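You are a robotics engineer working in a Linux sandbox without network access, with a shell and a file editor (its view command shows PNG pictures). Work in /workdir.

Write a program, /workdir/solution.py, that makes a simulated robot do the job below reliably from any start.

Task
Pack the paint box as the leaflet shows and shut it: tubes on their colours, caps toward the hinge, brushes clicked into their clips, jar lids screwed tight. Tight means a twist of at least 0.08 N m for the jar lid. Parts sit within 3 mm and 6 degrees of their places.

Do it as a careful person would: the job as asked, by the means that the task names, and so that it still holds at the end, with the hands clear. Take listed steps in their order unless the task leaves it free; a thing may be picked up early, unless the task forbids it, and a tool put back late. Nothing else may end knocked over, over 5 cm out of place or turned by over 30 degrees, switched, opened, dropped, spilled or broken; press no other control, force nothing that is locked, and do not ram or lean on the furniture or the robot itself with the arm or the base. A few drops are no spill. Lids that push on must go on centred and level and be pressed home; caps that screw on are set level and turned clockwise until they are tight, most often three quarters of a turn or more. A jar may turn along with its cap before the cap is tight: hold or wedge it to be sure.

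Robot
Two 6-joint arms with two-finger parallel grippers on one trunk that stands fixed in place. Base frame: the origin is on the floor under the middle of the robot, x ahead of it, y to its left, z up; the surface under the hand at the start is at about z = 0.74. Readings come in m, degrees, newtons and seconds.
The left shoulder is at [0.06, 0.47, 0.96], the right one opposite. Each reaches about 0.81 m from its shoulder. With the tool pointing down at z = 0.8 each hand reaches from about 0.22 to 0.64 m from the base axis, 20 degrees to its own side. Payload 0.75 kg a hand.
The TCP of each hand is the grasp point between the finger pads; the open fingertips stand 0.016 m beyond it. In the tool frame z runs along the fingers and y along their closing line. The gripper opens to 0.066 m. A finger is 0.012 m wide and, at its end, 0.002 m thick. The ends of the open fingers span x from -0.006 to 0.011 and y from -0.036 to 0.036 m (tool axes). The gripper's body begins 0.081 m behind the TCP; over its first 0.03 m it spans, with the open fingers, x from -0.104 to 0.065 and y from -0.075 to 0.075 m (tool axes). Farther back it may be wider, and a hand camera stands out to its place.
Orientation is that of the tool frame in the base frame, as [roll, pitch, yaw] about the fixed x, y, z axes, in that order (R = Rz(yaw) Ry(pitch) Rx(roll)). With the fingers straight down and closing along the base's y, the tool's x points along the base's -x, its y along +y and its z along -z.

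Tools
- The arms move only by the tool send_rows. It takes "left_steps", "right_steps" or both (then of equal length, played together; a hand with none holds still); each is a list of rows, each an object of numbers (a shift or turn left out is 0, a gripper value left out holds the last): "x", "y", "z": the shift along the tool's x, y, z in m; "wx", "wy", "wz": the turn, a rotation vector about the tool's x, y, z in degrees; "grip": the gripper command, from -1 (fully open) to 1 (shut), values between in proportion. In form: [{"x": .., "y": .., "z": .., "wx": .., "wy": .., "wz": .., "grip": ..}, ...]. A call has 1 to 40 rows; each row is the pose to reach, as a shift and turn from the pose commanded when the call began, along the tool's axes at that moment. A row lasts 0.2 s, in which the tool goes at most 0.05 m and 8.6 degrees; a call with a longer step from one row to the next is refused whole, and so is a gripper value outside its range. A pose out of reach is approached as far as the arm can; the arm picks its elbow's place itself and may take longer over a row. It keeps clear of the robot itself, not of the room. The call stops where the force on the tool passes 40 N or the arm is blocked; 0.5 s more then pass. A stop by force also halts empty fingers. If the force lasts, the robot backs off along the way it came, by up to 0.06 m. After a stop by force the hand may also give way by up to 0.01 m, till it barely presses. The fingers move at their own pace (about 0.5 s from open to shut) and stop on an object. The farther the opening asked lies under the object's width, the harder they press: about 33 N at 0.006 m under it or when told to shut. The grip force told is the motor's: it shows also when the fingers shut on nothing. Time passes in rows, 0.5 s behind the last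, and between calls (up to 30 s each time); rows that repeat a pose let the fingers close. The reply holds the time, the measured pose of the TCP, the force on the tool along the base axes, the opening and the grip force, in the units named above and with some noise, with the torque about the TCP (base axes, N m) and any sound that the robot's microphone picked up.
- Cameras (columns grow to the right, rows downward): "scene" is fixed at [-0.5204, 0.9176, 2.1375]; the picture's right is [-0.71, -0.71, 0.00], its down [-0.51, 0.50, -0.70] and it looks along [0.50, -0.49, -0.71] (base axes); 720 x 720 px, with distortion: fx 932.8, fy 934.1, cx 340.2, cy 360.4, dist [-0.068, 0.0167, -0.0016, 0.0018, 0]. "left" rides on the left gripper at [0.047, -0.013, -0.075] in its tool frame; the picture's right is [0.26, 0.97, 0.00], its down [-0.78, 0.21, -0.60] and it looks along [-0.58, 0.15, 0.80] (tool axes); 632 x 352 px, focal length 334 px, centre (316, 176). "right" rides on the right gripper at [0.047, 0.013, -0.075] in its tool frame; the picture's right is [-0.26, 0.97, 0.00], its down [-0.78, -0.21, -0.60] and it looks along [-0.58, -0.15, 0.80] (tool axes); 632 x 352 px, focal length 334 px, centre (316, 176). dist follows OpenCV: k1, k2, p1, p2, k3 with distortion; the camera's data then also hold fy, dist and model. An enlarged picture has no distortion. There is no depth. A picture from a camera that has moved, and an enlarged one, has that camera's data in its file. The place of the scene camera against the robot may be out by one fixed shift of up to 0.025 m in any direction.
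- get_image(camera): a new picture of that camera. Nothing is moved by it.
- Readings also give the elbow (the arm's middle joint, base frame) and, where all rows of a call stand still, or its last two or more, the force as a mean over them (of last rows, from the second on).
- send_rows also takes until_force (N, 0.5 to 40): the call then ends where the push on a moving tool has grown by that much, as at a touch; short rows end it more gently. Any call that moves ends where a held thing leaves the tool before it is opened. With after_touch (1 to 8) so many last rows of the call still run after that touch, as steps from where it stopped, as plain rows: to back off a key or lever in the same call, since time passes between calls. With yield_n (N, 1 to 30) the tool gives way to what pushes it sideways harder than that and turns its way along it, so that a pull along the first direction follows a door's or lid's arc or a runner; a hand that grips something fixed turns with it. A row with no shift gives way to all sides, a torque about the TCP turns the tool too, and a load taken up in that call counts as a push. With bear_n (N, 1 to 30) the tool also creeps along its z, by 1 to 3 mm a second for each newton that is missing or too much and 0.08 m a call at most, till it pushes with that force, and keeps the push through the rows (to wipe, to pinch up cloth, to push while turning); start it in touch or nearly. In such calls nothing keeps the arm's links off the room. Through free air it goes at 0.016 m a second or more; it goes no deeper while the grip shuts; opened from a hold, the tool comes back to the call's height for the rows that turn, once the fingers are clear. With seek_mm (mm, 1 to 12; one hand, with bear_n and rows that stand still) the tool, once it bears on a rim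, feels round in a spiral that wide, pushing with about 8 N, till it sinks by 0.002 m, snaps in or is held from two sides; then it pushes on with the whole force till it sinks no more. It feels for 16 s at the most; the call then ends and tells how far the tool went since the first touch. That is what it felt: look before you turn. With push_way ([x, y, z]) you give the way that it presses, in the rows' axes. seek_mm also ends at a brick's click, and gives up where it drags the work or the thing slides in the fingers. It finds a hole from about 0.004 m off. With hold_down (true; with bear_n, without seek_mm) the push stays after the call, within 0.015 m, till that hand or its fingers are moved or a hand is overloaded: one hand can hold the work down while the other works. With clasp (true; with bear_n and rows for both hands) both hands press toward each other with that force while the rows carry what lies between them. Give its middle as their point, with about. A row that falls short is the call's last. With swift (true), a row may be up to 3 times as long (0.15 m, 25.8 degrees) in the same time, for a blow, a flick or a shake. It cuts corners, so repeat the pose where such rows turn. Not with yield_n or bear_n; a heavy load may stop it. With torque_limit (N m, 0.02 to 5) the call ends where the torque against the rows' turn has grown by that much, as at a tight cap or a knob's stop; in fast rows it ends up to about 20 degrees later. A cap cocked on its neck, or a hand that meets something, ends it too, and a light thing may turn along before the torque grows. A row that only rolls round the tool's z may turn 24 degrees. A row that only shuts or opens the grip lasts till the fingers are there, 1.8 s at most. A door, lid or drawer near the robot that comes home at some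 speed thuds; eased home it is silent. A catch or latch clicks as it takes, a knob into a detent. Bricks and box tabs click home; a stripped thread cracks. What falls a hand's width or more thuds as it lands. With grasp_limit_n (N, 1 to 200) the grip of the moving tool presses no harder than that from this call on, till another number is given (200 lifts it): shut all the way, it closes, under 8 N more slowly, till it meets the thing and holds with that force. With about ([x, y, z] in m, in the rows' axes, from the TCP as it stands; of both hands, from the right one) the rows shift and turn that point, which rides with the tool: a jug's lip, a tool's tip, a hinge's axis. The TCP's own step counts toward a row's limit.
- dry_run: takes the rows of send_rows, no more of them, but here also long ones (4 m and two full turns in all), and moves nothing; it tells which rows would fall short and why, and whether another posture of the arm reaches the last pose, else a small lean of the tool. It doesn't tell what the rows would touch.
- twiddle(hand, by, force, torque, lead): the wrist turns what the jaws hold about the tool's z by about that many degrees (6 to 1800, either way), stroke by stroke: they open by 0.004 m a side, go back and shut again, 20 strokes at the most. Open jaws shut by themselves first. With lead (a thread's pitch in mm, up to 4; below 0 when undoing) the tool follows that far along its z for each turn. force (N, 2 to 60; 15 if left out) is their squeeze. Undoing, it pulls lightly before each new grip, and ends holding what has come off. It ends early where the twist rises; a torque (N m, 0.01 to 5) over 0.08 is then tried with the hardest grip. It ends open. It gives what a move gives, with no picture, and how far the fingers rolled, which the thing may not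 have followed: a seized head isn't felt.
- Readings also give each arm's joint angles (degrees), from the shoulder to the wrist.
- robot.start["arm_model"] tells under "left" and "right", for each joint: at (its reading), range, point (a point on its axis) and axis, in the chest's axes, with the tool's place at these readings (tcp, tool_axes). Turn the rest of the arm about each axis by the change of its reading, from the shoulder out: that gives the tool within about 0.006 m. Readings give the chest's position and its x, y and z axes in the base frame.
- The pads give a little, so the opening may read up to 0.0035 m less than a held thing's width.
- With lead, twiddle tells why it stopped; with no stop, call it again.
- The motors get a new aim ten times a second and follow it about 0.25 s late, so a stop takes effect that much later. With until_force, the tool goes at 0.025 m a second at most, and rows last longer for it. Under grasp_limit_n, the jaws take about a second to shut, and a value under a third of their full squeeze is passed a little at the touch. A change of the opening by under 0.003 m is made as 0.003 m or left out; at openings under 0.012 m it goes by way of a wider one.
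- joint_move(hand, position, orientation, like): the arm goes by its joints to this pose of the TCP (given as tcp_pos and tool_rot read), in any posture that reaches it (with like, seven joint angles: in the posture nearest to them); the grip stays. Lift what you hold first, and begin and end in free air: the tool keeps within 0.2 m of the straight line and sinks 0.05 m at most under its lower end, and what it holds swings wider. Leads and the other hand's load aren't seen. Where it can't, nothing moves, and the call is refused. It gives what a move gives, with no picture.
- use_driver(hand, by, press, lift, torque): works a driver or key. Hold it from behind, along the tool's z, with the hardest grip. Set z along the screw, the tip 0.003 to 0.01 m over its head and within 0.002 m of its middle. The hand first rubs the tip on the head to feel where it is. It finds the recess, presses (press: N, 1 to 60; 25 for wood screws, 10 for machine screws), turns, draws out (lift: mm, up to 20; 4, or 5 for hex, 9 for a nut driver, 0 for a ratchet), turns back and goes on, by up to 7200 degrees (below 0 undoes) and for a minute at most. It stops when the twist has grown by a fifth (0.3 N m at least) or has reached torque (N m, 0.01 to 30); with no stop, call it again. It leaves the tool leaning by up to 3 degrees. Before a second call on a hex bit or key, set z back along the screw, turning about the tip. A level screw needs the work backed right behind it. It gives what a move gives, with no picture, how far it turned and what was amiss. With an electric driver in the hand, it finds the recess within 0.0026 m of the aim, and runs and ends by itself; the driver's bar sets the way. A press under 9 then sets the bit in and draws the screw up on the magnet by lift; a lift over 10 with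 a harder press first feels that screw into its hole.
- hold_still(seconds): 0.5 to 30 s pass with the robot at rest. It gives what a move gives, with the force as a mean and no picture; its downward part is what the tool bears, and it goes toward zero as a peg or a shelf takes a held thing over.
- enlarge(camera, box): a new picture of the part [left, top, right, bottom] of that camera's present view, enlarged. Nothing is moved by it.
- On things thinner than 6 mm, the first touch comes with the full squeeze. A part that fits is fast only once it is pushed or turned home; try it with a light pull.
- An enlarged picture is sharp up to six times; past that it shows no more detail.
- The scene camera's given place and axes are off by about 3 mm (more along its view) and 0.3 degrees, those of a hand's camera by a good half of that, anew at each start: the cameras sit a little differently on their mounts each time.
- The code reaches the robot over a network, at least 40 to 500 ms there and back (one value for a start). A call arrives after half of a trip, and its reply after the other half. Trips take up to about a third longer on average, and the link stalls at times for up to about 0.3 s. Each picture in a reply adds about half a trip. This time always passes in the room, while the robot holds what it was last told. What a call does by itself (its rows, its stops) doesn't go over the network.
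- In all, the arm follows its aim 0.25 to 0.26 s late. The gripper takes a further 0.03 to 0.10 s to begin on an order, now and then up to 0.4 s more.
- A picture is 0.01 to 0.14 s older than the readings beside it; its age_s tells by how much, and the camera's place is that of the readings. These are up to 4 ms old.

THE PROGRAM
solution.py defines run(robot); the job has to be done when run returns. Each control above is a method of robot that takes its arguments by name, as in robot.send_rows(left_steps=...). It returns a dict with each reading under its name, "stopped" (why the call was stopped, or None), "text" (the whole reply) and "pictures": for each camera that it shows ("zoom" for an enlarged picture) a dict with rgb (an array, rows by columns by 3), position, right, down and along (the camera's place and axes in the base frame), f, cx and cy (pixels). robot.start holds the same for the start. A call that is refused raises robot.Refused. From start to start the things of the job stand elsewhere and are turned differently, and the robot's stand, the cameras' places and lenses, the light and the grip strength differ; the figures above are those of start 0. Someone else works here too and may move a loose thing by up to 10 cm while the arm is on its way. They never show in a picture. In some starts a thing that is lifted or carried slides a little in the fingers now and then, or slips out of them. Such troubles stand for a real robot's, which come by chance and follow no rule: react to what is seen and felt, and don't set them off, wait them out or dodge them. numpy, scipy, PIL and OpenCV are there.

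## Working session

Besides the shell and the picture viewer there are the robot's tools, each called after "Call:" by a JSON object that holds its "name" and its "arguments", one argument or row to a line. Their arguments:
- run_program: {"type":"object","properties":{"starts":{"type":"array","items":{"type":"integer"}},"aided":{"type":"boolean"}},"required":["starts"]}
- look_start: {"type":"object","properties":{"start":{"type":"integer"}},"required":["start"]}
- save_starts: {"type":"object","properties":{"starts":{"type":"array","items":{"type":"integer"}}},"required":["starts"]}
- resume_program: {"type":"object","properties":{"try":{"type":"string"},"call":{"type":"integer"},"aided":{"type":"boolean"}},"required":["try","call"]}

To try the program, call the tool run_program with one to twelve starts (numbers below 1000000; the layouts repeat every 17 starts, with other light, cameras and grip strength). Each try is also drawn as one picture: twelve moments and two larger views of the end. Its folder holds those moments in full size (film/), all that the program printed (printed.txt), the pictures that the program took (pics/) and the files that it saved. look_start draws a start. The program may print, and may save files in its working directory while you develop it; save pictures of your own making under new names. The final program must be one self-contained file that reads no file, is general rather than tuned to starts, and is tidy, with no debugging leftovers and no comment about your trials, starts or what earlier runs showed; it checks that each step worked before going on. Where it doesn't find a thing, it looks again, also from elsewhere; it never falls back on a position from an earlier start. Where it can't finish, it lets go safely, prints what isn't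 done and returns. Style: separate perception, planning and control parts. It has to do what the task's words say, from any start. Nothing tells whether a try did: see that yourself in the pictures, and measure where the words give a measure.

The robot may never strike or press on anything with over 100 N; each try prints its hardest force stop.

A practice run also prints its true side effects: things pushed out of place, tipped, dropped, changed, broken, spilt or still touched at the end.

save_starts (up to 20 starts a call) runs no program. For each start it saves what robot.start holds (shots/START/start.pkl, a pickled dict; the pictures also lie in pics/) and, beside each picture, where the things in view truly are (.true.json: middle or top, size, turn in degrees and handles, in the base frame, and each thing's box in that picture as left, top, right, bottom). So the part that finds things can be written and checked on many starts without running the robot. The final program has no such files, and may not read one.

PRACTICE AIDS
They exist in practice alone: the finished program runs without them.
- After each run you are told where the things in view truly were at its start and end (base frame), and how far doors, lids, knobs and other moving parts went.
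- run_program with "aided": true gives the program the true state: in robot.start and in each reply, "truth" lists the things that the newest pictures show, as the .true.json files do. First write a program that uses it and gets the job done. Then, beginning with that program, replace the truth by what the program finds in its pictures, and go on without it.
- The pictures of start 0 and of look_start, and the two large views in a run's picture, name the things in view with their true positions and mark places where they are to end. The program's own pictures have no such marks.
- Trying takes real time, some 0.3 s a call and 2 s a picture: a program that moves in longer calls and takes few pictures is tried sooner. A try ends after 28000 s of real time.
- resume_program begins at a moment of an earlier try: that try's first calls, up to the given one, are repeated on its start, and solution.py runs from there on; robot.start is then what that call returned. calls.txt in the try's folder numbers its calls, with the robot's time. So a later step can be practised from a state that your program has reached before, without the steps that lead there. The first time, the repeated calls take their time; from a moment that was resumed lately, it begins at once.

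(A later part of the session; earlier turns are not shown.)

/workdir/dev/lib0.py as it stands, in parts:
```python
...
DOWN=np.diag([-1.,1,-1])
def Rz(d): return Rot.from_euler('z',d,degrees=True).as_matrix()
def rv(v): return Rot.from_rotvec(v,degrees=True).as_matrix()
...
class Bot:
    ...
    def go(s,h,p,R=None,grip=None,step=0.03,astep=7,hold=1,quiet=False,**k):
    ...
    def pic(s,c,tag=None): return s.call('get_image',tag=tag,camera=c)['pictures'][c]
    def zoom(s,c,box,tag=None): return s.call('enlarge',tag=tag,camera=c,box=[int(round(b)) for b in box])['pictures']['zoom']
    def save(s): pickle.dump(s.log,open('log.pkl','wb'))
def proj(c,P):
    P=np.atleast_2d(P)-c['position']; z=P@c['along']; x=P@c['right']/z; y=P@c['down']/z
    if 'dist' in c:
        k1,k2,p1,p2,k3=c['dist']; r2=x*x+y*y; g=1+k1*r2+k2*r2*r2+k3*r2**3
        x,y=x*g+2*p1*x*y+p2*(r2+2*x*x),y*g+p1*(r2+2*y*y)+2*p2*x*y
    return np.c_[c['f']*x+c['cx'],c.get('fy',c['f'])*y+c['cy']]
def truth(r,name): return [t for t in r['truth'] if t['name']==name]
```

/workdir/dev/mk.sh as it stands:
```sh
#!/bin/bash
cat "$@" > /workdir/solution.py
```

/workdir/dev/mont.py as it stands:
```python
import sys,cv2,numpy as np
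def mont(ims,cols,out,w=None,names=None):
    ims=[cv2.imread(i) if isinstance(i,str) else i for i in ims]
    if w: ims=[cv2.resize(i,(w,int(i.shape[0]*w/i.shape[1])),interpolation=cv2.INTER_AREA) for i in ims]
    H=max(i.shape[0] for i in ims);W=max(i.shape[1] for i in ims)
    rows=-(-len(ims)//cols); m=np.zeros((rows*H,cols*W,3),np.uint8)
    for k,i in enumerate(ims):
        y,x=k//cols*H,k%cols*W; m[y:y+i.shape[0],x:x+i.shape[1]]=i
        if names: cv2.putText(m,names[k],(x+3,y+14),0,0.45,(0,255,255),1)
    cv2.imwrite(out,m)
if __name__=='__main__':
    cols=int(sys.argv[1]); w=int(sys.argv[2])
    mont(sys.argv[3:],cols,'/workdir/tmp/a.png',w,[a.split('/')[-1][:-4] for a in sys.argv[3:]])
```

View /workdir/tmp/a.png

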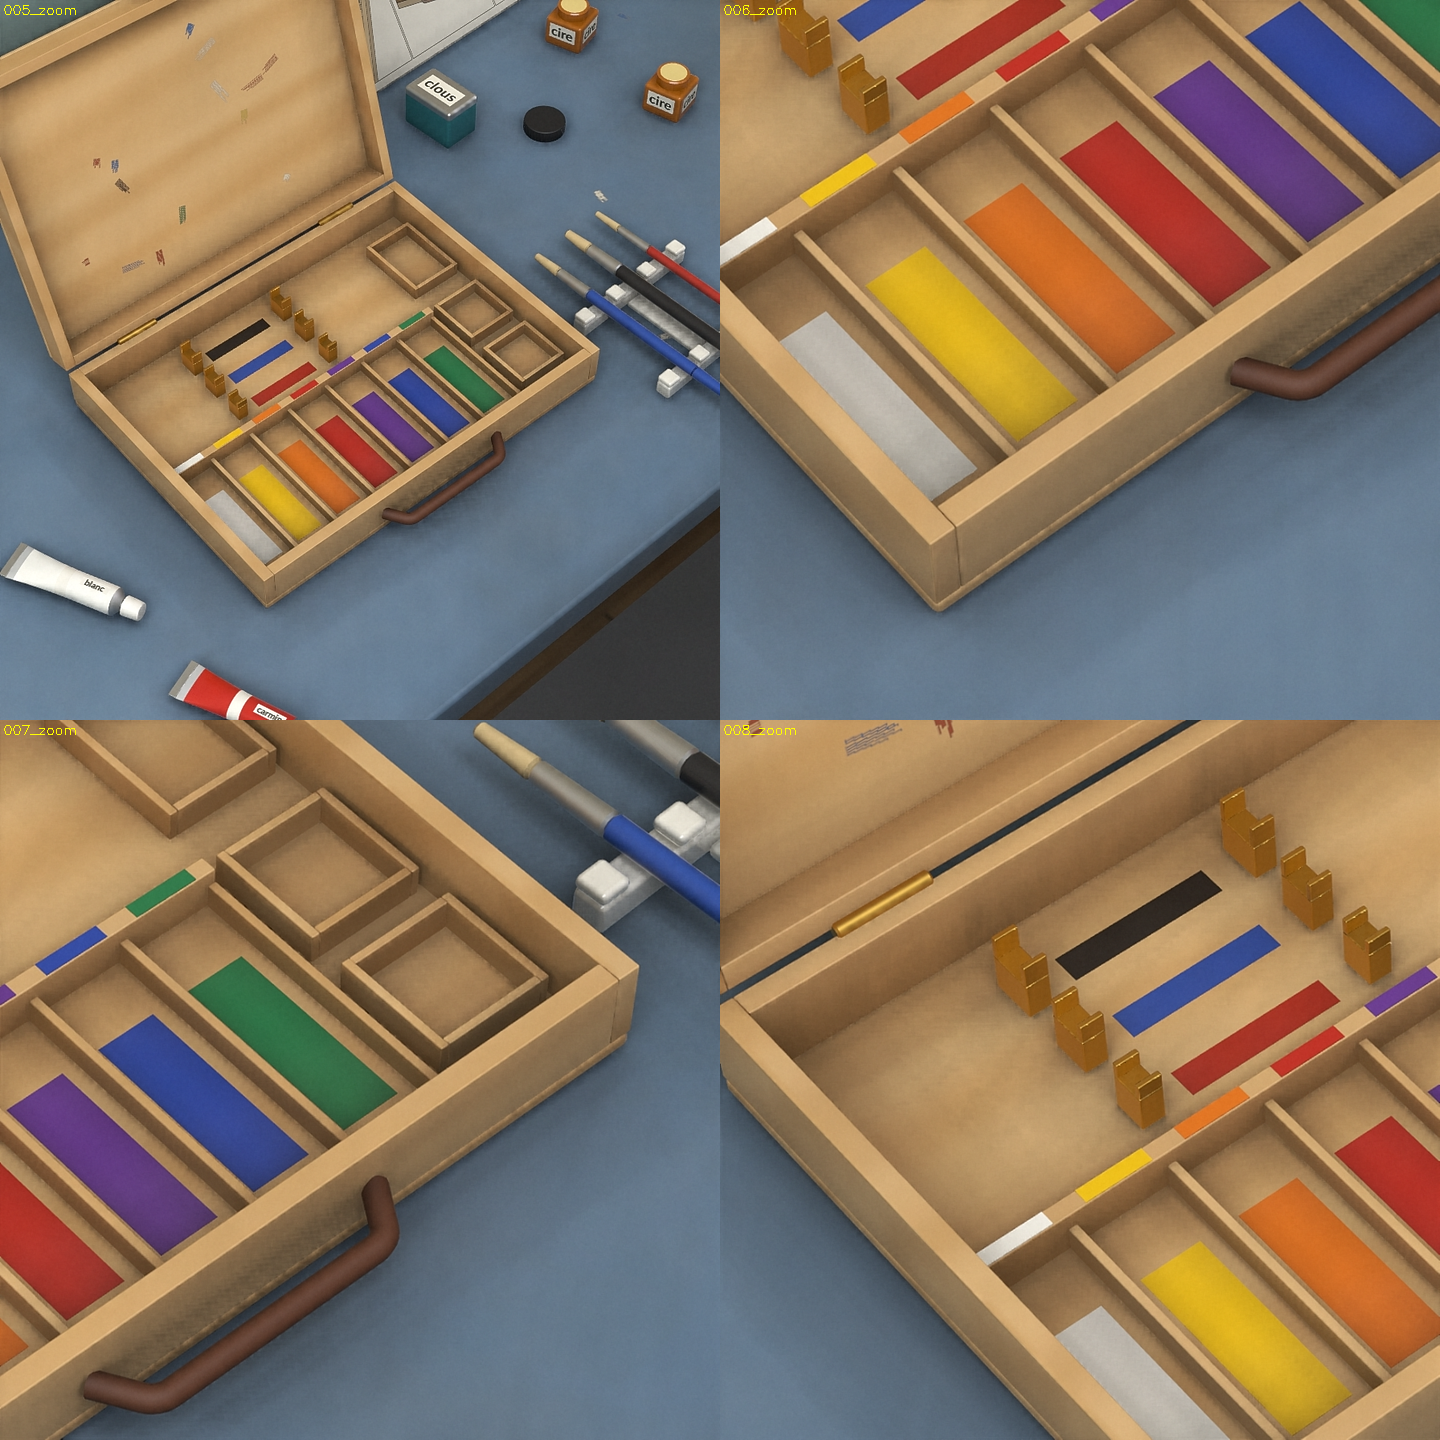

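```bash
cd /workdir && cat > dev/util.py <<'EOF'
import sys,json,glob; sys.path.insert(0,'/workdir/dev')
from lib0 import *
from mont import mont
from scipy.optimize import least_squares
def load(path):
    c=json.load(open(path[:-4]+'.json'))
    for k in ('position','right','down','along','dist'):
        if k in c: c[k]=np.array(c[k],float)
    c['rgb']=cv2.imread(path)[...,::-1].copy(); return c
def tobox(c,xy,yaw,z=0.74):
    R=Rz(yaw); d=dict(c); d['position']=R.T@(c['position']-np.r_[xy,z])
    for k in('right','down','along'): d[k]=R.T@c[k]
    return d
def moved(c,t,w=(0,0,0)):
    d=dict(c); d['position']=c['position']+t; R=rv(np.array(w,float))
    for k in('right','down','along'): d[k]=R@c[k]
    return d
def rectify(c,z,x0,x1,y0,y1,res):
    xs=np.arange(x0,x1,res); ys=np.arange(y1,y0,-res); X,Y=np.meshgrid(xs,ys)
    uv=proj(c,np.c_[X.ravel(),Y.ravel(),np.full(X.size,z)]).astype('f4').reshape(*X.shape,2)
    return cv2.remap(c['rgb'],uv,None,cv2.INTER_LINEAR)
def back(c,uv,z):
    uv=np.atleast_2d(uv).astype(float); d=np.outer((uv[:,0]-c['cx'])/c['f'],c['right'])+np.outer((uv[:,1]-c['cy'])/c['f'],c['down'])+c['along']
    return c['position']+d*((z-c['position'][2])/d[:,2])[:,None]
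EOF
cat > tmp/t.py <<'EOF'
exec(open('/workdir/dev/util.py').read())
cs={i:tobox(load(f'runs/004_start1/pics/00{i}_zoom.png'),[0.458,-0.034],-91) for i in (5,6,7,8)}
def res(p):
    y0,y1=-0.1215+p[6],0.1215-p[7]
    obs=[(5,(71,371),(-.148,y1,.036)),(5,(394,181),(.148,y1,.036)),(7,(638,244),(.148,y0,.036)),(6,(216,536),(-.148,y0,.036)),(6,(217,611),(-.148,y0,0)),(7,(631,320),(.148,y0,0))]
    return np.r_[np.concatenate([proj(moved(cs[i],p[:3],p[3:6]),P)[0]-uv for i,uv,P in obs]),p[3:6]*3,p[7]*1e4]
r=least_squares(res,np.r_[np.zeros(6),0.02,0],x_scale=[.01]*3+[1]*3+[.01]*2); print(r.x,r.fun)
C={i:moved(cs[i],r.x[:3],r.x[3:6]) for i in cs}
def show(name,i,uvs,z): print(name,(back(C[i],uvs,z)[:,:2]*1000).round(1).tolist())
show('rim inner',6,[(217,506)],.036)
for z in (.004,.006):
  show('white',6,[(62,345),(106,311),(256,468),(211,500)],z)
  show('yellow',6,[(146,286),(205,247),(356,401),(297,442)],z)
  show('green',7,[(187,273),(241,236),(397,375),(342,411)],z)
  show('black',8,[(335,240),(481,150),(502,170),(355,260)],z)
  show('blue',8,[(392,296),(539,205),(560,225),(413,317)],z)
  show('red',8,[(451,354),(599,261),(620,281),(472,375)],z)
for z in (.018,.02,.022):
  show('mark',6,[(81,194),(144,154),(156,167),(93,207)],z)
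  show('markg',7,[(125,185),(183,150),(196,161),(137,197)],z)
for z in (.012,.014,.016):
  show('div',6,[(73,237),(81,231),(173,173),(181,168)],z)
  show('pock',7,[(216,137),(321,67),(417,148),(312,216),(341,250),(449,176),(549,258),(441,326)],z)
  show('tin',5,[(367,245),(409,221),(456,263),(414,289)],z)
for z in (.026,.03):
  show('clip',8,[(282,211),(320,243),(510,72),(546,105),(343,271),(378,303),(402,335),(434,363)],z)
EOF
python3 tmp/t.py
cat > dev/e2.py <<'EOF'
def run(robot):
    b=Bot(robot)
    box=truth(robot.start,'paint box')[0]; c=np.array(box['centre']); Rb=Rz(box['yaw'])
    b.go('right',[0.25,-0.55,1.1],Rz(-60)@DOWN)
    def at(h,loc,yaw,tilt=0,zoom=False):
        p=np.r_[c[:2],0.74]+Rb@np.array(loc)
        b.go(h,p,Rz(yaw)@rv([0,tilt,0])@DOWN)
        b.pic(h,'cal')
        if zoom:
            for bx in ([130,0,446,176],[130,130,446,306]): b.zoom(h,bx,'cal')
    b.go('left',[0.28,0.15,1.05])
    h='left'
    at(h,[-0.05,-0.08,0.20],0,10); at(h,[-0.05,-0.08,0.12],0,0,True); at(h,[-0.05,-0.08,0.07],0,0,True); at(h,[-0.05,-0.08,0.12],0,0)
    at(h,[-0.05,-0.05,0.12],-45,0);at(h,[-0.09,0.0,0.12],-90,0,True);at(h,[-0.06,0.0,0.07],-90,0,True); at(h,[0.0,-0.03,0.08],-90,0,True);at(h,[0.0,-0.03,0.2],-90,20,True)
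    at(h,[-0.05,-0.0,0.12],-135,0); at(h,[-0.05,-0.0,0.15],-180,0,True); at(h,[-0.05,-0.05,0.15],0,0);at(h,[0.0,-0.05,0.15],45,0); at(h,[0.0,-0.05,0.15],90,0)
    at(h,[-0.05,-0.08,0.12],0,0)
    b.go('left',[0.25,0.55,1.1],Rz(60)@DOWN)
    h='right'
    b.go(h,[0.28,-0.15,1.05],DOWN)
    at(h,[0.08,-0.08,0.20],0,10);at(h,[0.11,-0.08,0.12],0,0,True); at(h,[0.11,-0.06,0.07],0,0,True);at(h,[0.11,0.0,0.08],0,0,True);at(h,[0.11,-0.05,0.12],45,0);at(h,[0.11,-0.02,0.12],90,0,True)
    at(h,[0.03,-0.02,0.08],90,0,True);at(h,[0.1,0.0,0.15],135,0);at(h,[0.1,0.0,0.15],180,0);at(h,[0.1,-0.05,0.15],0,0);at(h,[0.05,-0.03,0.12],-45,0);at(h,[0.05,-0.03,0.12],-90,0,True);at(h,[0.11,-0.08,0.12],0,0)
    b.save()
EOF
dev/mk.sh dev/lib0.py dev/e2.py
```

```text
[ 0.0001 -0.0187 -0.0015 -0.1254  0.0903  0.1204  0.0213 -0.    ] [-0.2597  0.0289  1.7721 -1.8906  1.6906 -3.1815 -3.1719 -1.072   4.0004  1.273  -3.1042  3.7448 -0.3761  0.2708  0.3612 -0.    ]
rim inner [[-142.1, -94.2]]
white [[-131.3, -9.7], [-115.8, -8.3], [-115.9, -73.7], [-130.8, -74.0]]
yellow [[-102.7, -8.6], [-82.7, -8.5], [-83.0, -74.1], [-102.8, -74.2]]
green [[63.1, -8.4], [83.9, -7.9], [83.4, -74.1], [63.2, -73.7]]
black [[-53.6, 97.8], [-1.0, 98.1], [-1.1, 88.1], [-53.7, 88.1]]
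blue [[-53.6, 70.7], [-1.1, 70.6], [-1.2, 60.8], [-53.6, 60.7]]
red [[-53.6, 43.2], [-1.0, 43.0], [-1.0, 33.4], [-53.6, 33.4]]
white [[-132.0, -10.9], [-116.5, -9.6], [-116.6, -74.8], [-131.5, -75.1]]
yellow [[-103.4, -9.9], [-83.5, -9.7], [-83.8, -75.2], [-103.5, -75.3]]
green [[62.0, -9.7], [82.7, -9.2], [82.2, -75.2], [62.1, -74.8]]
black [[-54.5, 96.3], [-2.0, 96.7], [-2.0, 86.6], [-54.5, 86.7]]
blue [[-54.5, 69.2], [-2.1, 69.2], [-2.1, 59.4], [-54.5, 59.3]]
red [[-54.4, 41.8], [-2.0, 41.7], [-2.0, 32.1], [-54.5, 32.1]]
mark [[-103.0, 18.3], [-82.0, 18.3], [-82.2, 12.6], [-103.2, 12.7]]
markg [[63.2, 18.9], [84.4, 18.3], [84.5, 12.7], [62.8, 13.2]]
mark [[-103.8, 17.0], [-82.8, 16.9], [-83.0, 11.3], [-104.0, 11.4]]
markg [[62.0, 17.5], [83.3, 17.0], [83.3, 11.4], [61.7, 11.9]]
mark [[-104.6, 15.6], [-83.6, 15.6], [-83.8, 10.0], [-104.7, 10.1]]
markg [[60.9, 16.2], [82.1, 15.6], [82.2, 10.1], [60.6, 10.6]]
div [[-110.9, 12.0], [-108.1, 12.2], [-77.4, 11.9], [-74.7, 11.9]]
pock [[98.5, 19.9], [140.1, 20.8], [139.9, -20.7], [99.5, -20.4], [97.3, -35.1], [139.6, -34.5], [140.1, -75.2], [99.9, -73.6]]
tin [[100.9, 99.7], [141.9, 98.5], [140.1, 42.0], [98.7, 42.3]]
div [[-111.7, 10.7], [-108.9, 10.9], [-78.2, 10.6], [-75.5, 10.6]]
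pock [[97.3, 18.6], [138.8, 19.5], [138.6, -21.9], [98.3, -21.6], [96.1, -36.3], [138.3, -35.7], [138.8, -76.3], [98.7, -74.8]]
tin [[99.7, 98.2], [140.6, 97.0], [138.8, 40.6], [97.5, 41.0]]
div [[-112.5, 9.4], [-109.6, 9.6], [-79.1, 9.3], [-76.4, 9.3]]
pock [[96.1, 17.3], [137.5, 18.1], [137.3, -23.1], [97.1, -22.9], [94.9, -37.5], [137.0, -36.9], [137.5, -77.4], [97.5, -75.9]]
tin [[98.5, 96.7], [139.3, 95.6], [137.5, 39.2], [96.3, 39.6]]
clip [[-68.2, 99.7], [-67.0, 83.3], [12.8, 100.3], [12.8, 83.5], [-68.2, 71.0], [-67.6, 55.5], [-69.4, 42.1], [-68.6, 28.6]]
clip [[-70.0, 96.7], [-68.8, 80.4], [10.7, 97.2], [10.7, 80.5], [-69.9, 68.1], [-69.3, 52.7], [-71.1, 39.3], [-70.3, 25.9]]
```

Call:
{"name": "run_program", "arguments": {
  "starts": [12],
  "aided": true
}}

```text
start 12: the program ran to its end; ended at 82 s after 86 calls; force stops 0; side effects: none; picture: runs/005_start12/film.png
truly, at the start (base frame, m): paint box middle [0.365, 0.074, 0.758], turned -88.0 degrees; white paint tube middle [0.475, 0.276, 0.749], turned 85.0 degrees; yellow paint tube middle [0.418, 0.38, 0.749], turned 34.0 degrees; orange paint tube middle [0.67, 0.205, 0.749], turned 138.0 degrees; red paint tube middle [0.273, 0.345, 0.749], turned 79.0 degrees; purple paint tube middle [0.316, 0.284, 0.749], turned 91.0 degrees; blue paint tube middle [0.37, 0.542, 0.749], turned 99.0 degrees; green paint tube middle [0.27, 0.489, 0.749], turned 177.0 degrees; wax jar middle [0.538, -0.27, 0.758], turned -81.0 degrees; wax jar middle [0.32, -0.278, 0.758], turned -111.0 degrees; tack tin middle [0.412, -0.335, 0.759], turned 166.0 degrees; red paint brush middle [0.397, -0.199, 0.756], turned 9.0 degrees; blue paint brush middle [0.386, -0.133, 0.756], turned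 9.0 degrees; black paint brush middle [0.392, -0.166, 0.757], turned 9.0 degrees; jar lid middle [0.285, -0.334, 0.745], turned 3.0 degrees; jar lid middle [0.241, -0.255, 0.745], turned 28.0 degrees
truly, at the end (base frame, m): paint box middle [0.365, 0.074, 0.758], turned -88.0 degrees; white paint tube middle [0.475, 0.276, 0.749], turned 85.0 degrees; yellow paint tube middle [0.418, 0.38, 0.749], turned 34.0 degrees; red paint tube middle [0.273, 0.345, 0.749], turned 79.0 degrees; purple paint tube middle [0.316, 0.284, 0.749], turned 91.0 degrees; blue paint tube middle [0.37, 0.542, 0.749], turned 99.0 degrees; green paint tube middle [0.27, 0.489, 0.749], turned 177.0 degrees; wax jar middle [0.538, -0.27, 0.758], turned -81.0 degrees; wax jar middle [0.32, -0.278, 0.758], turned -111.0 degrees; tack tin middle [0.412, -0.335, 0.759], turned 166.0 degrees; red paint brush middle [0.397, -0.199, 0.756], turned 9.0 degrees; blue paint brush middle [0.386, -0.133, 0.756], turned 9.0 degrees; black paint brush middle [0.392, -0.166, 0.757], turned 9.0 degrees; jar lid middle [0.285, -0.334, 0.745], turned 3.0 degrees; jar lid middle [0.241, -0.255, 0.745], turned 28.0 degrees; brush rest middle [0.392, -0.166, 0.748], turned -81.0 degrees
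, -0.1, 0.01] w 0.066 0.0 None []
43 left cmd [0.315  0.0723 0.89  ] err mm [0.1 1.3 1.8] rot [0.3 0.1 0. ] F [-0.8, 3.0, 1.3] T [0.16, 0.11, -0.04] w 0.066 0.1 None []
45 left cmd [0.2833 0.1212 0.86  ] err mm [ 0.2  2.6 -8.9] rot [1.7 0.7 0.2] F [4.7, -9.4, -2.4] T [0.23, 0.22, 0.04] w 0.066 0.1 None []
47 left cmd [0.25 0.55 1.1 ] err mm [-2.  -0.2  2.8] rot [-0.4 -0.  -0.2] F [-3.8, -2.6, -5.8] T [0.05, -0.17, -0.04] w 0.066 0.0 None []
48 right cmd [ 0.28 -0.15  1.05] err mm [-1.7 -2.2  3.2] rot [ 0.1 -0.2 -0.3] F [-6.0, -8.5, -5.9] T [0.24, -0.21, -0.02] w 0.066 0.0 None []
49 right cmd [ 0.2878 -0.0087  0.94  ] err mm [ 1.2 -2.2  2.7] rot [-0.4  0.  -0. ] F [-9.0, -15.7, -3.9] T [0.24, -0.23, 0.0] w 0.066 0.2 None []
51 right cmd [ 0.2889 -0.0387  0.86  ] err mm [ -1.8  -3.4 -12.4] rot [-2.3  1.1 -0.1] F [8.3, 14.3, -1.8] T [-0.2, 0.17, -0.01] w 0.066 0.1 None []
55 right cmd [ 0.3089 -0.038   0.81  ] err mm [-2.4 -0.7  6.1] rot [-0.2 -0.   0. ] F [-2.0, -1.8, 3.4] T [-0.24, 0.14, -0.01] w 0.066 0.0 None []
59 right cmd [ 0.3688 -0.0359  0.82  ] err mm [-3.3 -0.1  2.9] rot [-0.3  0.2  0. ] F [-9.8, -12.5, 0.6] T [0.21, -0.13, 0.0] w 0.066 0.0 None []
63 right cmd [ 0.3189 -0.0377  0.86  ] err mm [  0.9  -3.4 -13.3] rot [-1.8  0.9 -0.5] F [8.2, 13.3, -3.7] T [0.08, 0.05, -0.03] w 0.066 0.0 None []
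65 right cmd [ 0.3489 -0.0366  0.86  ] err mm [-2.3 -0.7  3.8] rot [-0.2  0.  -0.2] F [-8.9, -13.2, -0.6] T [0.23, -0.17, -0.05] w 0.066 0.1 None []
69 right cmd [0.3461 0.0433 0.82  ] err mm [-0.1 -2.1  3.7] rot [-0.3  0.  -0.1] F [-10.5, -21.7, -0.1] T [0.26, -0.13, 0.03] w 0.066 0.0 None []
73 right cmd [ 0.3685 -0.0259  0.89  ] err mm [ -1.3   0.  -15.3] rot [-1.8  1.1 -0.2] F [10.9, 16.1, -1.7] T [0.12, -0.05, 0.01] w 0.066 0.1 None []
75 right cmd [ 0.3685 -0.0259  0.89  ] err mm [ -2.2  -2.  -16.9] rot [-2.   1.3 -0.1] F [3.2, 6.1, -3.4] T [0.09, -0.1, 0.0] w 0.066 0.0 None []
77 right cmd [ 0.3185 -0.0277  0.89  ] err mm [ -0.3  -2.6 -14.6] rot [-2.3  1.1  0.4] F [9.2, 15.8, -0.9] T [-0.24, 0.17, 0.02] w 0.066 0.0 None []
79 right cmd [0.3368 0.023  0.86  ] err mm [-0.2 -1.3  2.6] rot [-0.6  0.1 -0. ] F [-10.0, -18.1, -1.2] T [0.21, -0.23, 0.05] w 0.066 0.1 None []
81 right cmd [0.3368 0.023  0.86  ] err mm [-0.2 -1.   2.3] rot [-0.5  0.1  0.2] F [2.2, 4.2, 2.4] T [-0.24, 0.15, 0.03] w 0.066 0.1 None []
85 right cmd [ 0.2889 -0.0387  0.86  ] err mm [  0.3  -3.5 -12. ] rot [-1.9  0.7 -0.4] F [6.8, 12.0, -2.6] T [-0.24, 0.08, 0.0] w 0.066 0.0 None []
```

```bash
cd /workdir; head -14 runs/005_start12/printed.txt; ls runs/005_start12/pics/*.png | wc -l; python3 dev/mont.py 3 0 $(ls runs/005_start12/pics/*_left.png | sed -n '2,13p')
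```

```text
1 right cmd [ 0.25 -0.55  1.1 ] err mm [ 0.1  0.4 -0.1] rot [0.8 0.4 0.1] F [-2.6, 2.0, -6.8] T [-0.15, -0.24, -0.03] w 0.066 0.1 None []
2 left cmd [0.28 0.15 1.05] err mm [ 0.1 -0.1 -5.7] rot [ 1.2  0.6 -0. ] F [-1.5, 3.0, -4.9] T [-0.25, -0.13, -0.04] w 0.066 0.1 None []
3 left cmd [0.2833 0.1212 0.94  ] err mm [-1.3  0.1  4.8] rot [ 0.1 -0.4 -0.2] F [0.5, -1.7, 4.6] T [0.23, 0.15, -0.05] w 0.066 0.1 None []
5 left cmd [0.2833 0.1212 0.86  ] err mm [1.5 1.6 6.1] rot [-0.1 -0.1  0.2] F [1.3, -0.7, 4.0] T [0.19, 0.2, 0.02] w 0.066 0.1 None []
9 left cmd [0.2833 0.1212 0.81  ] err mm [2.3 0.1 5.5] rot [-0.1 -0.1  0.2] F [1.1, -1.0, 4.1] T [0.18, 0.19, -0.01] w 0.066 0.1 None []
13 left cmd [0.2833 0.1212 0.86  ] err mm [ -0.6   5.  -11. ] rot [1.8 1.2 0.2] F [-1.1, -1.1, -6.3] T [-0.28, -0.12, 0.02] w 0.066 0.0 None []
15 left cmd [0.3133 0.1222 0.86  ] err mm [-0.1  1.8  2.8] rot [ 0.4  0.1 -0.1] F [-6.2, 7.4, -0.7] T [-0.2, -0.18, 0.01] w 0.066 0.0 None []
17 left cmd [0.3619 0.1639 0.86  ] err mm [-1.4  0.9  2.4] rot [0.3 0.2 0. ] F [-2.3, 1.5, 1.2] T [0.18, 0.1, -0.04] w 0.066 0.1 None []
21 left cmd [0.3629 0.134  0.81  ] err mm [-1.1  7.3  1.6] rot [0.5 0.4 0. ] F [-5.6, 7.5, 3.1] T [0.22, 0.19, -0.05] w 0.066 0.0 None []
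25 left cmd [0.335 0.073 0.82 ] err mm [1.2 3.5 2.7] rot [ 0.1 -0.  -0. ] F [-6.5, 10.0, 0.8] T [-0.21, -0.13, -0.01] w 0.066 0.0 None []
29 left cmd [0.335 0.073 0.94 ] err mm [-0.   1.2  3.3] rot [0.2 0.1 0.1] F [-7.8, 14.4, -2.5] T [-0.26, -0.08, -0.02] w 0.066 0.0 None []
33 left cmd [0.3633 0.124  0.86  ] err mm [ -1.9   1.5 -12.3] rot [1.8 1.2 0.1] F [8.3, -9.7, -3.3] T [0.26, 0.14, -0.03] w 0.066 0.1 None []
35 left cmd [0.3633 0.124  0.89  ] err mm [ -3.    2.6 -13.7] rot [ 1.7  1.5 -0. ] F [3.3, -4.0, -4.1] T [0.07, 0.0, -0.01] w 0.066 0.0 None []
39 left cmd [0.3133 0.1222 0.89  ] err mm [ -0.1   2.6 -10.4] rot [ 1.4  0.9 -0.1] F [8.4, -9.8, -0.8] T [0.25, 0.09, -0.02] w 0.066 0.0 None []
57
```

View /workdir/tmp/a.png

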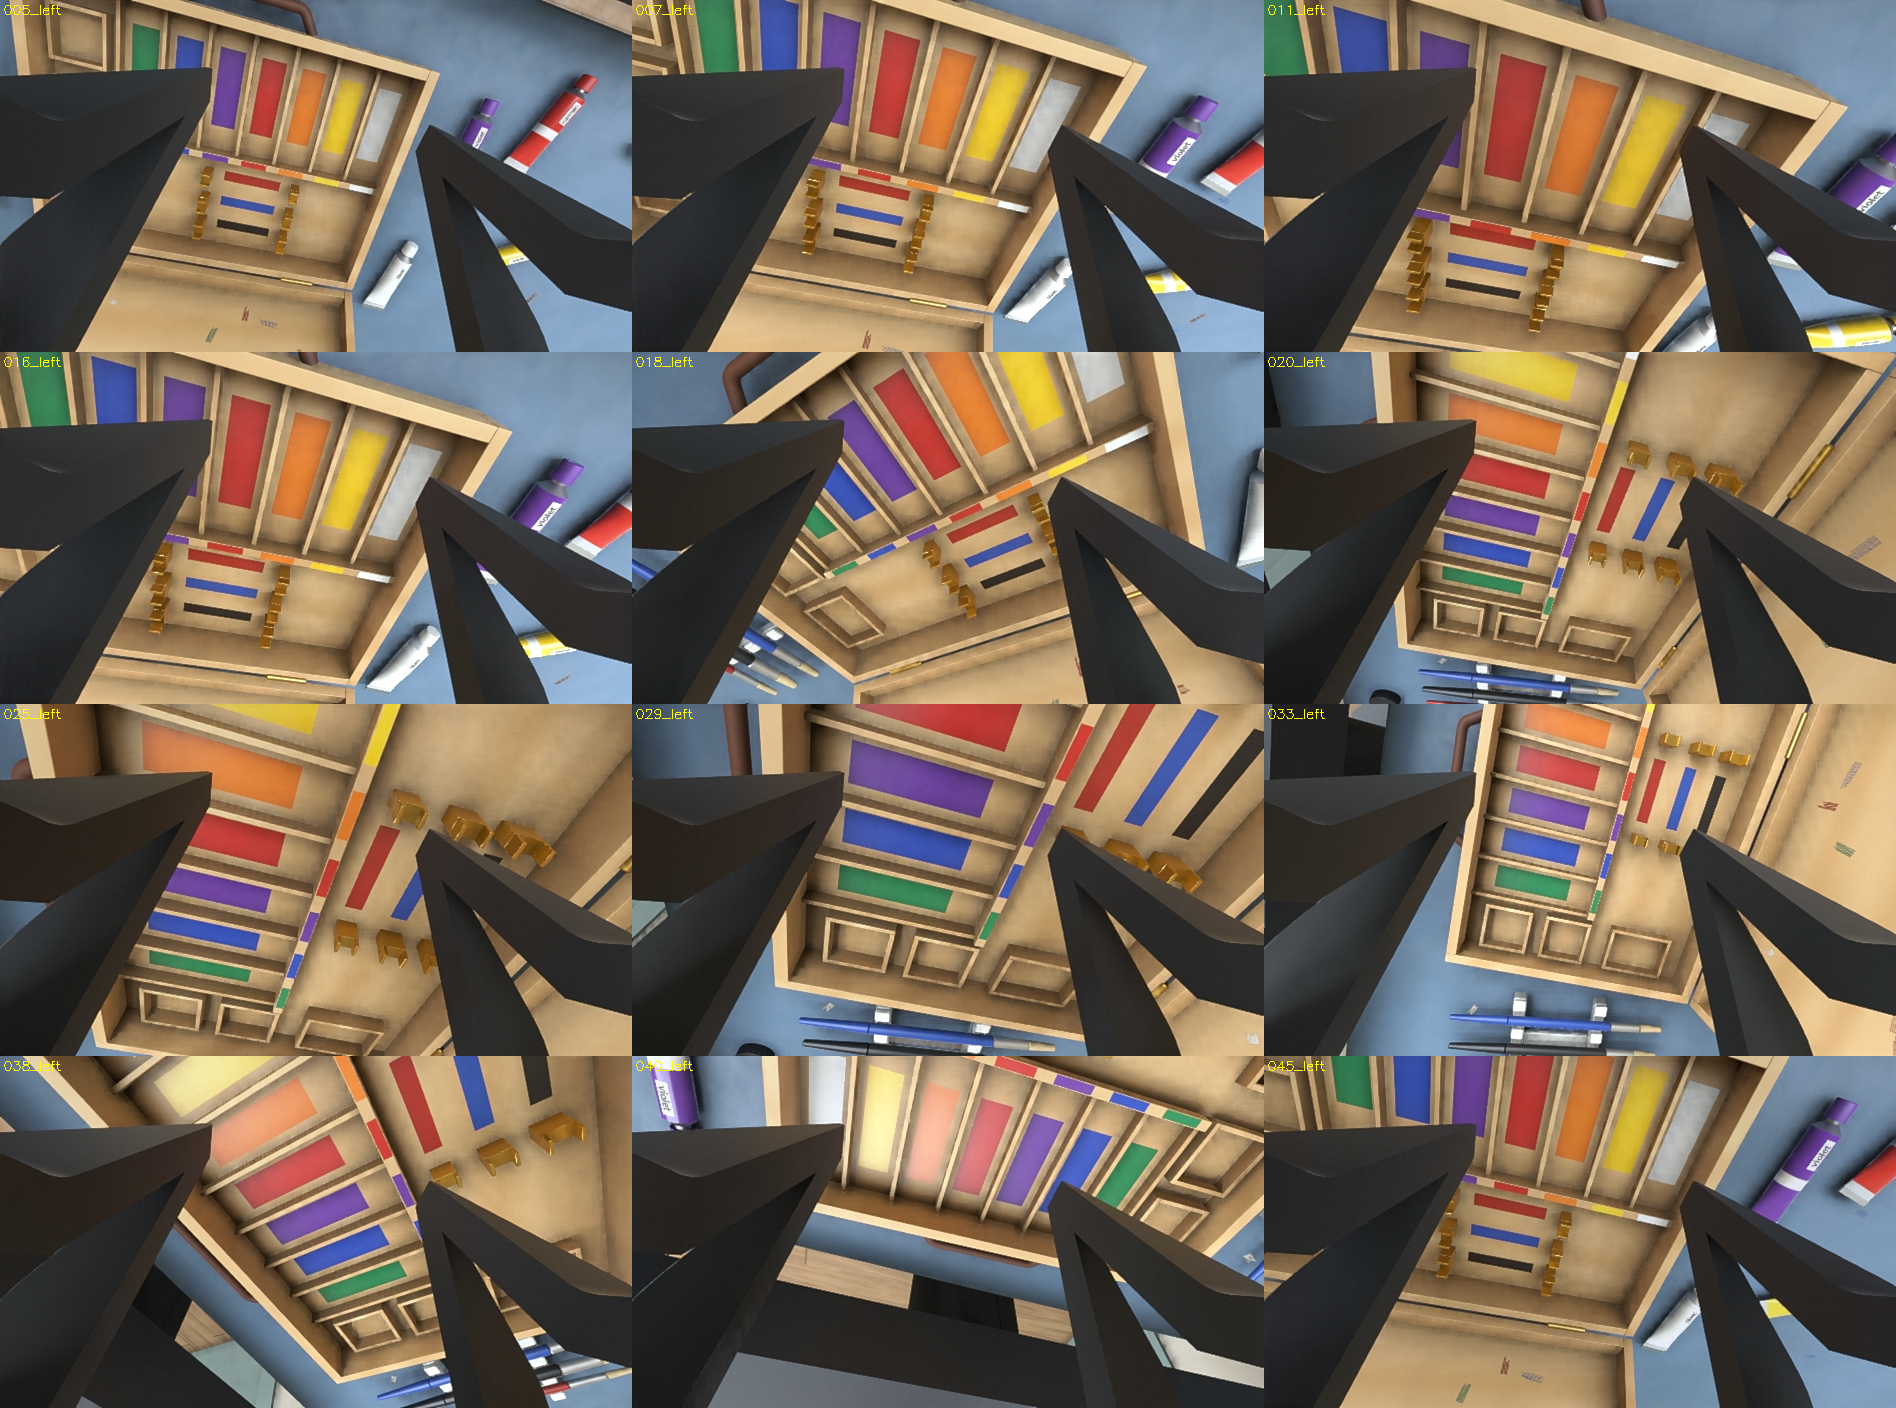

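```bash
cd /workdir && cat > dev/fitbox.py <<'EOF'
exec(open('/workdir/dev/util.py').read())
from scipy import ndimage as ndi
PAR=dict(W=148,D=111,H=36,t=7,zf=5,x0=-126,pitch=33,pw=10,py0=-85,py1=-19,dt=1.5,dh=14,dx=-109.5,by0=0,by1=6,bh=20,bx1=89,mw=10.5,sx0=-54,sx1=-2,sy=26.5,sp=27.3,sw=5,
  kx=118,ky0=-66,ky1=-11.5,ko=20.5,ki=18,kh=15,ty=59,to=28.5,ti=26,th=15,tx=118)
TC=[(200,200,205),(230,195,30),(225,125,45),(185,45,40),(105,55,150),(50,75,170),(35,115,65)]
SC=[(175,50,40),(55,85,180),(45,38,32)]
TOP=np.array((215,175,125.));FLOOR=np.array((175,138,95.))
def build(p):
    g=type('g',(),p); S=[];P=[]
    S+=[(-g.W,g.W,-g.D,g.D,0,g.zf)]
    E=[]
    def rect(x0,x1,y0,y1,z,col,sides='lrfb',inward=1):
        for s,a,b,n in(('l',(x0,y0),(x0,y1),(1,0)),('r',(x1,y0),(x1,y1),(-1,0)),('f',(x0,y0),(x1,y0),(0,1)),('b',(x0,y1),(x1,y1),(0,-1))):
            if s in sides: E.append((np.r_[a,z],np.r_[b,z],np.r_[n,0]*inward,np.array(col,float)))
    w=(1,.7,.3)
    S+=[(-g.W,-g.W+g.t,-g.D,g.D,0,g.H),(g.W-g.t,g.W,-g.D,g.D,0,g.H),(-g.W,g.W,-g.D,-g.D+g.t,0,g.H),(-g.W,g.W,g.D-g.t,g.D,0,g.H)]
    rect(-g.W,g.W,-g.D,g.D,g.H,w,'lrf'); rect(-g.W+g.t,g.W-g.t,-g.D+g.t,g.D-g.t,g.H,w,inward=-1)
    for k in range(7):
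        x=g.x0+g.pitch*k; rect(x-g.pw,x+g.pw,g.py0,g.py1,g.zf,TC[k]-FLOOR)
        rect(x-g.mw,x+g.mw,g.by0,g.by1,g.bh,TC[k]-TOP,'lr'); rect(x-g.mw,x+g.mw,g.by0,g.by1,g.bh,TC[k]-FLOOR*.9,'fb')
        x=g.dx+g.pitch*k; S.append((x-g.dt,x+g.dt,-g.D,g.by0,0,g.dh)); rect(x-g.dt,x+g.dt,-g.D+g.t,g.by0,g.dh,w,'lr')
    S.append((-g.W,g.bx1,g.by0,g.by1,0,g.bh))
    for k in range(3):
        y=g.sy+g.sp*k; rect(g.sx0,g.sx1,y-g.sw,y+g.sw,g.zf,SC[k]-FLOOR)
        for x in(-69,11): S.append((x-5,x+5,y-9,y+9,0,30))
    for x,y,yo,yi,h in((g.kx,g.ky0,g.ko,g.ki,g.kh),(g.kx,g.ky1,g.ko,g.ki,g.kh),(g.tx,g.ty,g.to,g.ti,g.th)):
        rect(x-g.ko,x+g.ko,y-yo,y+yo,h,w); rect(x-g.ki,x+g.ki,y-yi,y+yi,h,w,inward=-1)
        S+=[(x-g.ko,x-g.ki,y-yo,y+yo,0,h),(x+g.ki,x+g.ko,y-yo,y+yo,0,h),(x-g.ko,x+g.ko,y-yo,y-yi,0,h),(x-g.ko,x+g.ko,y+yi,y+yo,0,h)]
    return np.array(S)/1000,E
S0,E0=build(PAR); NS=[max(2,int(np.linalg.norm(e[1]-e[0])/4)) for e in E0]
IDX=np.repeat(np.arange(len(NS)),NS); FR=np.concatenate([(np.arange(n)+1)/(n+1) for n in NS])[:,None]
def samples(p):
    S,E=build(p); a,b,n,c=(np.array([e[i] for e in E])[IDX] for i in range(4))
    return S,(a+(b-a)*FR)/1000,(b-a)/np.linalg.norm(b-a,axis=1)[:,None],n,c/np.linalg.norm(c,axis=1)[:,None]
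def visible(c,P,S):
    P=P+[0,0,3e-4]; d=c['position']-P; d[np.abs(d)<1e-9]=1e-9
    t0=(S[None,:,0::2]-P[:,None])/d[:,None]; t1=(S[None,:,1::2]-P[:,None])/d[:,None]
    lo=np.minimum(t0,t1).max(2); hi=np.maximum(t0,t1).min(2)
    return ~((hi>np.maximum(lo,0))&(lo<1)).any(1)
def setup(c,p):
    S,P,T,N,C=samples(p); uv=proj(c,P); h,w=c['rgb'].shape[:2]
    ok=((P-c['position'])@c['along']>0.03)&(uv[:,0]>3)&(uv[:,0]<w-4)&(uv[:,1]>3)&(uv[:,1]<h-4)
    i=np.where(ok)[0]; i=i[visible(c,P[i]+N[i]*2e-4,S)&visible(c,P[i]-N[i]*1e-3,S)]
    t=proj(c,P[i]+T[i]*1e-3)-uv[i]; t/=np.linalg.norm(t,axis=1)[:,None]; n=np.c_[-t[:,1],t[:,0]]
    n*=np.sign(((proj(c,P[i]+N[i]*1e-3)-uv[i])*n).sum(1))[:,None]
    return i,P[i],uv[i],t,n,C[i]
def prof(img,uv,t,n,C,rad,step=.5):
    s=np.arange(-rad,rad+.01,step); acc=0
    for k in(-1.5,0,1.5):
        q=(uv[:,None]+n[:,None]*s[None,:,None]+k*t[:,None]).astype('f4'); acc=acc+cv2.remap(img,q,None,cv2.INTER_LINEAR,borderMode=cv2.BORDER_REPLICATE)
    v=(acc*C[:,None]).sum(2)/3
    return s,ndi.gaussian_filter1d(v,.8/step,axis=1,order=1,mode='nearest')/step,acc/3
def measure(c,p,rad):
    i,P,uv,t,n,C=setup(c,p); s,g,raw=prof(c['rgb'].astype('f4'),uv,t,n,C,rad+1)
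    k=np.argmax(g*np.exp(-.5*(s/rad)**2),1).clip(2,len(s)-3); r=np.arange(len(k))
    for _ in range(2): k=(k+np.where(g[r,k+1]>g[r,k],1,0)-np.where(g[r,k-1]>g[r,k],1,0)).clip(1,len(s)-2)
    a,b,d=g[r,k-1],g[r,k],g[r,k+1]; off=s[k]+.25*(a-d)/np.minimum(a-2*b+d,-1e-6)
    dark=(raw.max(2)<60)&(raw[...,0]-raw[...,2]<10)
    ok=(b>4)&(b>=a)&(b>=d)&~dark.any(1)
    return i[ok],(uv+n*off[:,None])[ok],n[ok]
def pert(c,x): return moved(c,x[:3]*1e-3,x[3:6]*.1)
def coarse(c,p,rad=45):
    img=cv2.GaussianBlur(c['rgb'].astype('f4'),(0,0),2.5); gx=cv2.Sobel(img,-1,1,0)/8; gy=cv2.Sobel(img,-1,0,1)/8
    best=None; h,w=img.shape[:2]
    for roll in(-4,-2,0,2,4):
        c1=moved(c,0,c['along']*roll); i,P,uv,t,n,C=setup(c1,p); k=np.abs(C-C[0]).sum(1)>.05; uv,n,C=uv[k],n[k],C[k]
        sh=np.array([(a,b) for a in range(-rad,rad+1,3) for b in range(-rad,rad+1,3)])
        q=np.round(uv[None]+sh[:,None]).astype(int); x=q[...,0].clip(0,w-1); y=q[...,1].clip(0,h-1)
        sc=np.tanh(((gx[y,x]*C).sum(2)*n[:,0]+(gy[y,x]*C).sum(2)*n[:,1])/8).sum(1); j=sc.argmax()
        if best is None or sc[j]>best[0]: best=(sc[j],c1,sh[j])
    _,c1,s=best
    return moved(c1,0,np.degrees(-s[0]/c['f']*c1['down']+s[1]/c['f']*c1['right']))
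def refine(c,p,rads=(14,10,7,5,3,3)):
    PP=samples(p)[1]
    for rad in rads:
        i,q,n=measure(c,p,rad)
        r=least_squares(lambda x:np.r_[((proj(pert(c,x),PP[i])-q)*n).sum(1),x*.03],np.zeros(6),loss='cauchy',f_scale=rad/4); c=pert(c,r.x)
    return c,len(i),np.median(np.abs(r.fun))
def overlay(c,p):
    im=c['rgb'][...,::-1].copy()
    for u in setup(c,p)[2]: cv2.circle(im,tuple(np.round(u*16).astype(int)),8,(0,255,0),-1,cv2.LINE_AA,4)
    return im
def bodycam(c,xy,yaw): return tobox(c,np.array(xy)+(Rz(yaw)@[0,.0107,0])[:2],yaw)
if __name__=='__main__':
    cams={};orig={}
    for f in sorted(glob.glob('runs/005_start12/pics/*_left.png')+glob.glob('runs/005_start12/pics/*_right.png')):
        if '000_' in f: continue
        orig[f]=c=bodycam(load(f),[.365,.074],-88); cams[f],n,e=refine(coarse(c,PAR),PAR); print(f[-13:],n,round(e,2),end='; ')
    for f in sorted(glob.glob('runs/004_start1/pics/00[5678]_zoom.png')):
        c=moved(bodycam(load(f),[.458,-.034],-91),np.array([0.0001,-0.0187,-0.0015]),[-0.1254,0.0903,0.1204]); cams[f],n,e=refine(c,PAR,(8,5,4)); print(f[-13:],n,round(e,2))
    keys=[k for k in PAR if k not in('W','H','bx1')]; p=dict(PAR); names=list(cams)
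    for it in range(6):
        ms=[measure(cams[f],p,4 if it<3 else 2.5) for f in names]; PP=samples(p)[1]
        dP=[(samples({**p,k:p[k]+.01})[1]-PP)/.01 for k in keys]; nk=len(keys); N=nk+6*len(names); A=np.eye(N)*.05;B=np.zeros(N); allr=[]
        for j,(f,(i,q,n)) in enumerate(zip(names,ms)):
            c=cams[f]; F=lambda cc,P:((proj(cc,P)-q)*n).sum(1); r=F(c,PP[i]); J=np.zeros((len(i),N))
            for k in range(nk): J[:,k]=(F(c,PP[i]+dP[k][i]*.01)-r)/.01
            for k in range(6): J[:,nk+6*j+k]=(F(pert(c,np.eye(6)[k]*.01),PP[i])-r)/.01
            w=1/(1+(r/(1 if it<3 else .5))**2); A+=J.T@(J*w[:,None]); B-=J.T@(w*r); allr+=list(abs(r))
        x=np.linalg.solve(A,B)
        for k in range(nk): p[keys[k]]+=x[k]
        for j,f in enumerate(names): cams[f]=pert(cams[f],x[nk+6*j:nk+6*j+6])
        print(it,np.median(allr))
        if it in(1,3):
            for f in names: cams[f]=refine(cams[f],p,(5,3))[0]
    print({k:round(float(v),2) for k,v in p.items()})
    pickle.dump((p,{f:{k:v for k,v in c.items() if k!='rgb'} for f,c in cams.items()}),open('tmp/boxfit.pkl','wb'))
    mont([overlay(cams[f],p) for f in [names[i] for i in (2,6,17,20,21,25)]],2,'tmp/a.png')
EOF
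time python3 dev/fitbox.py
```

```text
/005_left.png 1049 0.37; /007_left.png 862 0.27; /011_left.png 669 0.3; /016_left.png 806 0.3; /018_left.png 939 0.43; /020_left.png 1014 0.41; /025_left.png 742 0.35; /029_left.png 750 0.46; /033_left.png 1126 0.53; /038_left.png 840 0.32; /040_left.png 768 0.4; /045_left.png 749 0.27; /047_left.png 686 0.34; /049_left.png 591 0.41; /052_left.png 825 0.3; 057_right.png 940 0.43; 059_right.png 611 0.68; 063_right.png 538 0.86; 068_right.png 322 0.62; 072_right.png 707 0.73; 075_right.png 1148 0.59; 079_right.png 675 0.56; 083_right.png 952 0.6; 086_right.png 735 0.62; 089_right.png 592 0.55; 091_right.png 602 1.01; 093_right.png 514 0.86; 098_right.png 603 0.64; /005_zoom.png 1385 0.64
/006_zoom.png 630 0.43
/007_zoom.png 655 1.2
/008_zoom.png 541 0.64
0 0.4833124610291689
1 0.15236848158878455
2 0.10090482149595369
3 0.1006926000690829
4 0.09947123075914435
5 0.09843239105874535
{'W': 148.0, 'D': 110.41, 'H': 36.0, 't': 7.88, 'zf': 8.35, 'x0': -124.93, 'pitch': 33.01, 'pw': 9.99, 'py0': -84.88, 'py1': -19.88, 'dt': 1.41, 'dh': 16.96, 'dx': -108.47, 'by0': 1.23, 'by1': 6.21, 'bh': 22.4, 'bx1': 89.0, 'mw': 11.01, 'sx0': -52.86, 'sx1': -0.97, 'sy': 26.13, 'sp': 27.01, 'sw': 4.95, 'kx': 117.01, 'ky0': -66.96, 'ky1': -13.96, 'ko': 20.54, 'ki': 17.63, 'kh': 18.96, 'ty': 55.09, 'to': 28.58, 'ti': 25.66, 'th': 18.96, 'tx': 117.0}
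real	0m27.810s
user	0m28.941s
sys	0m0.509s
```

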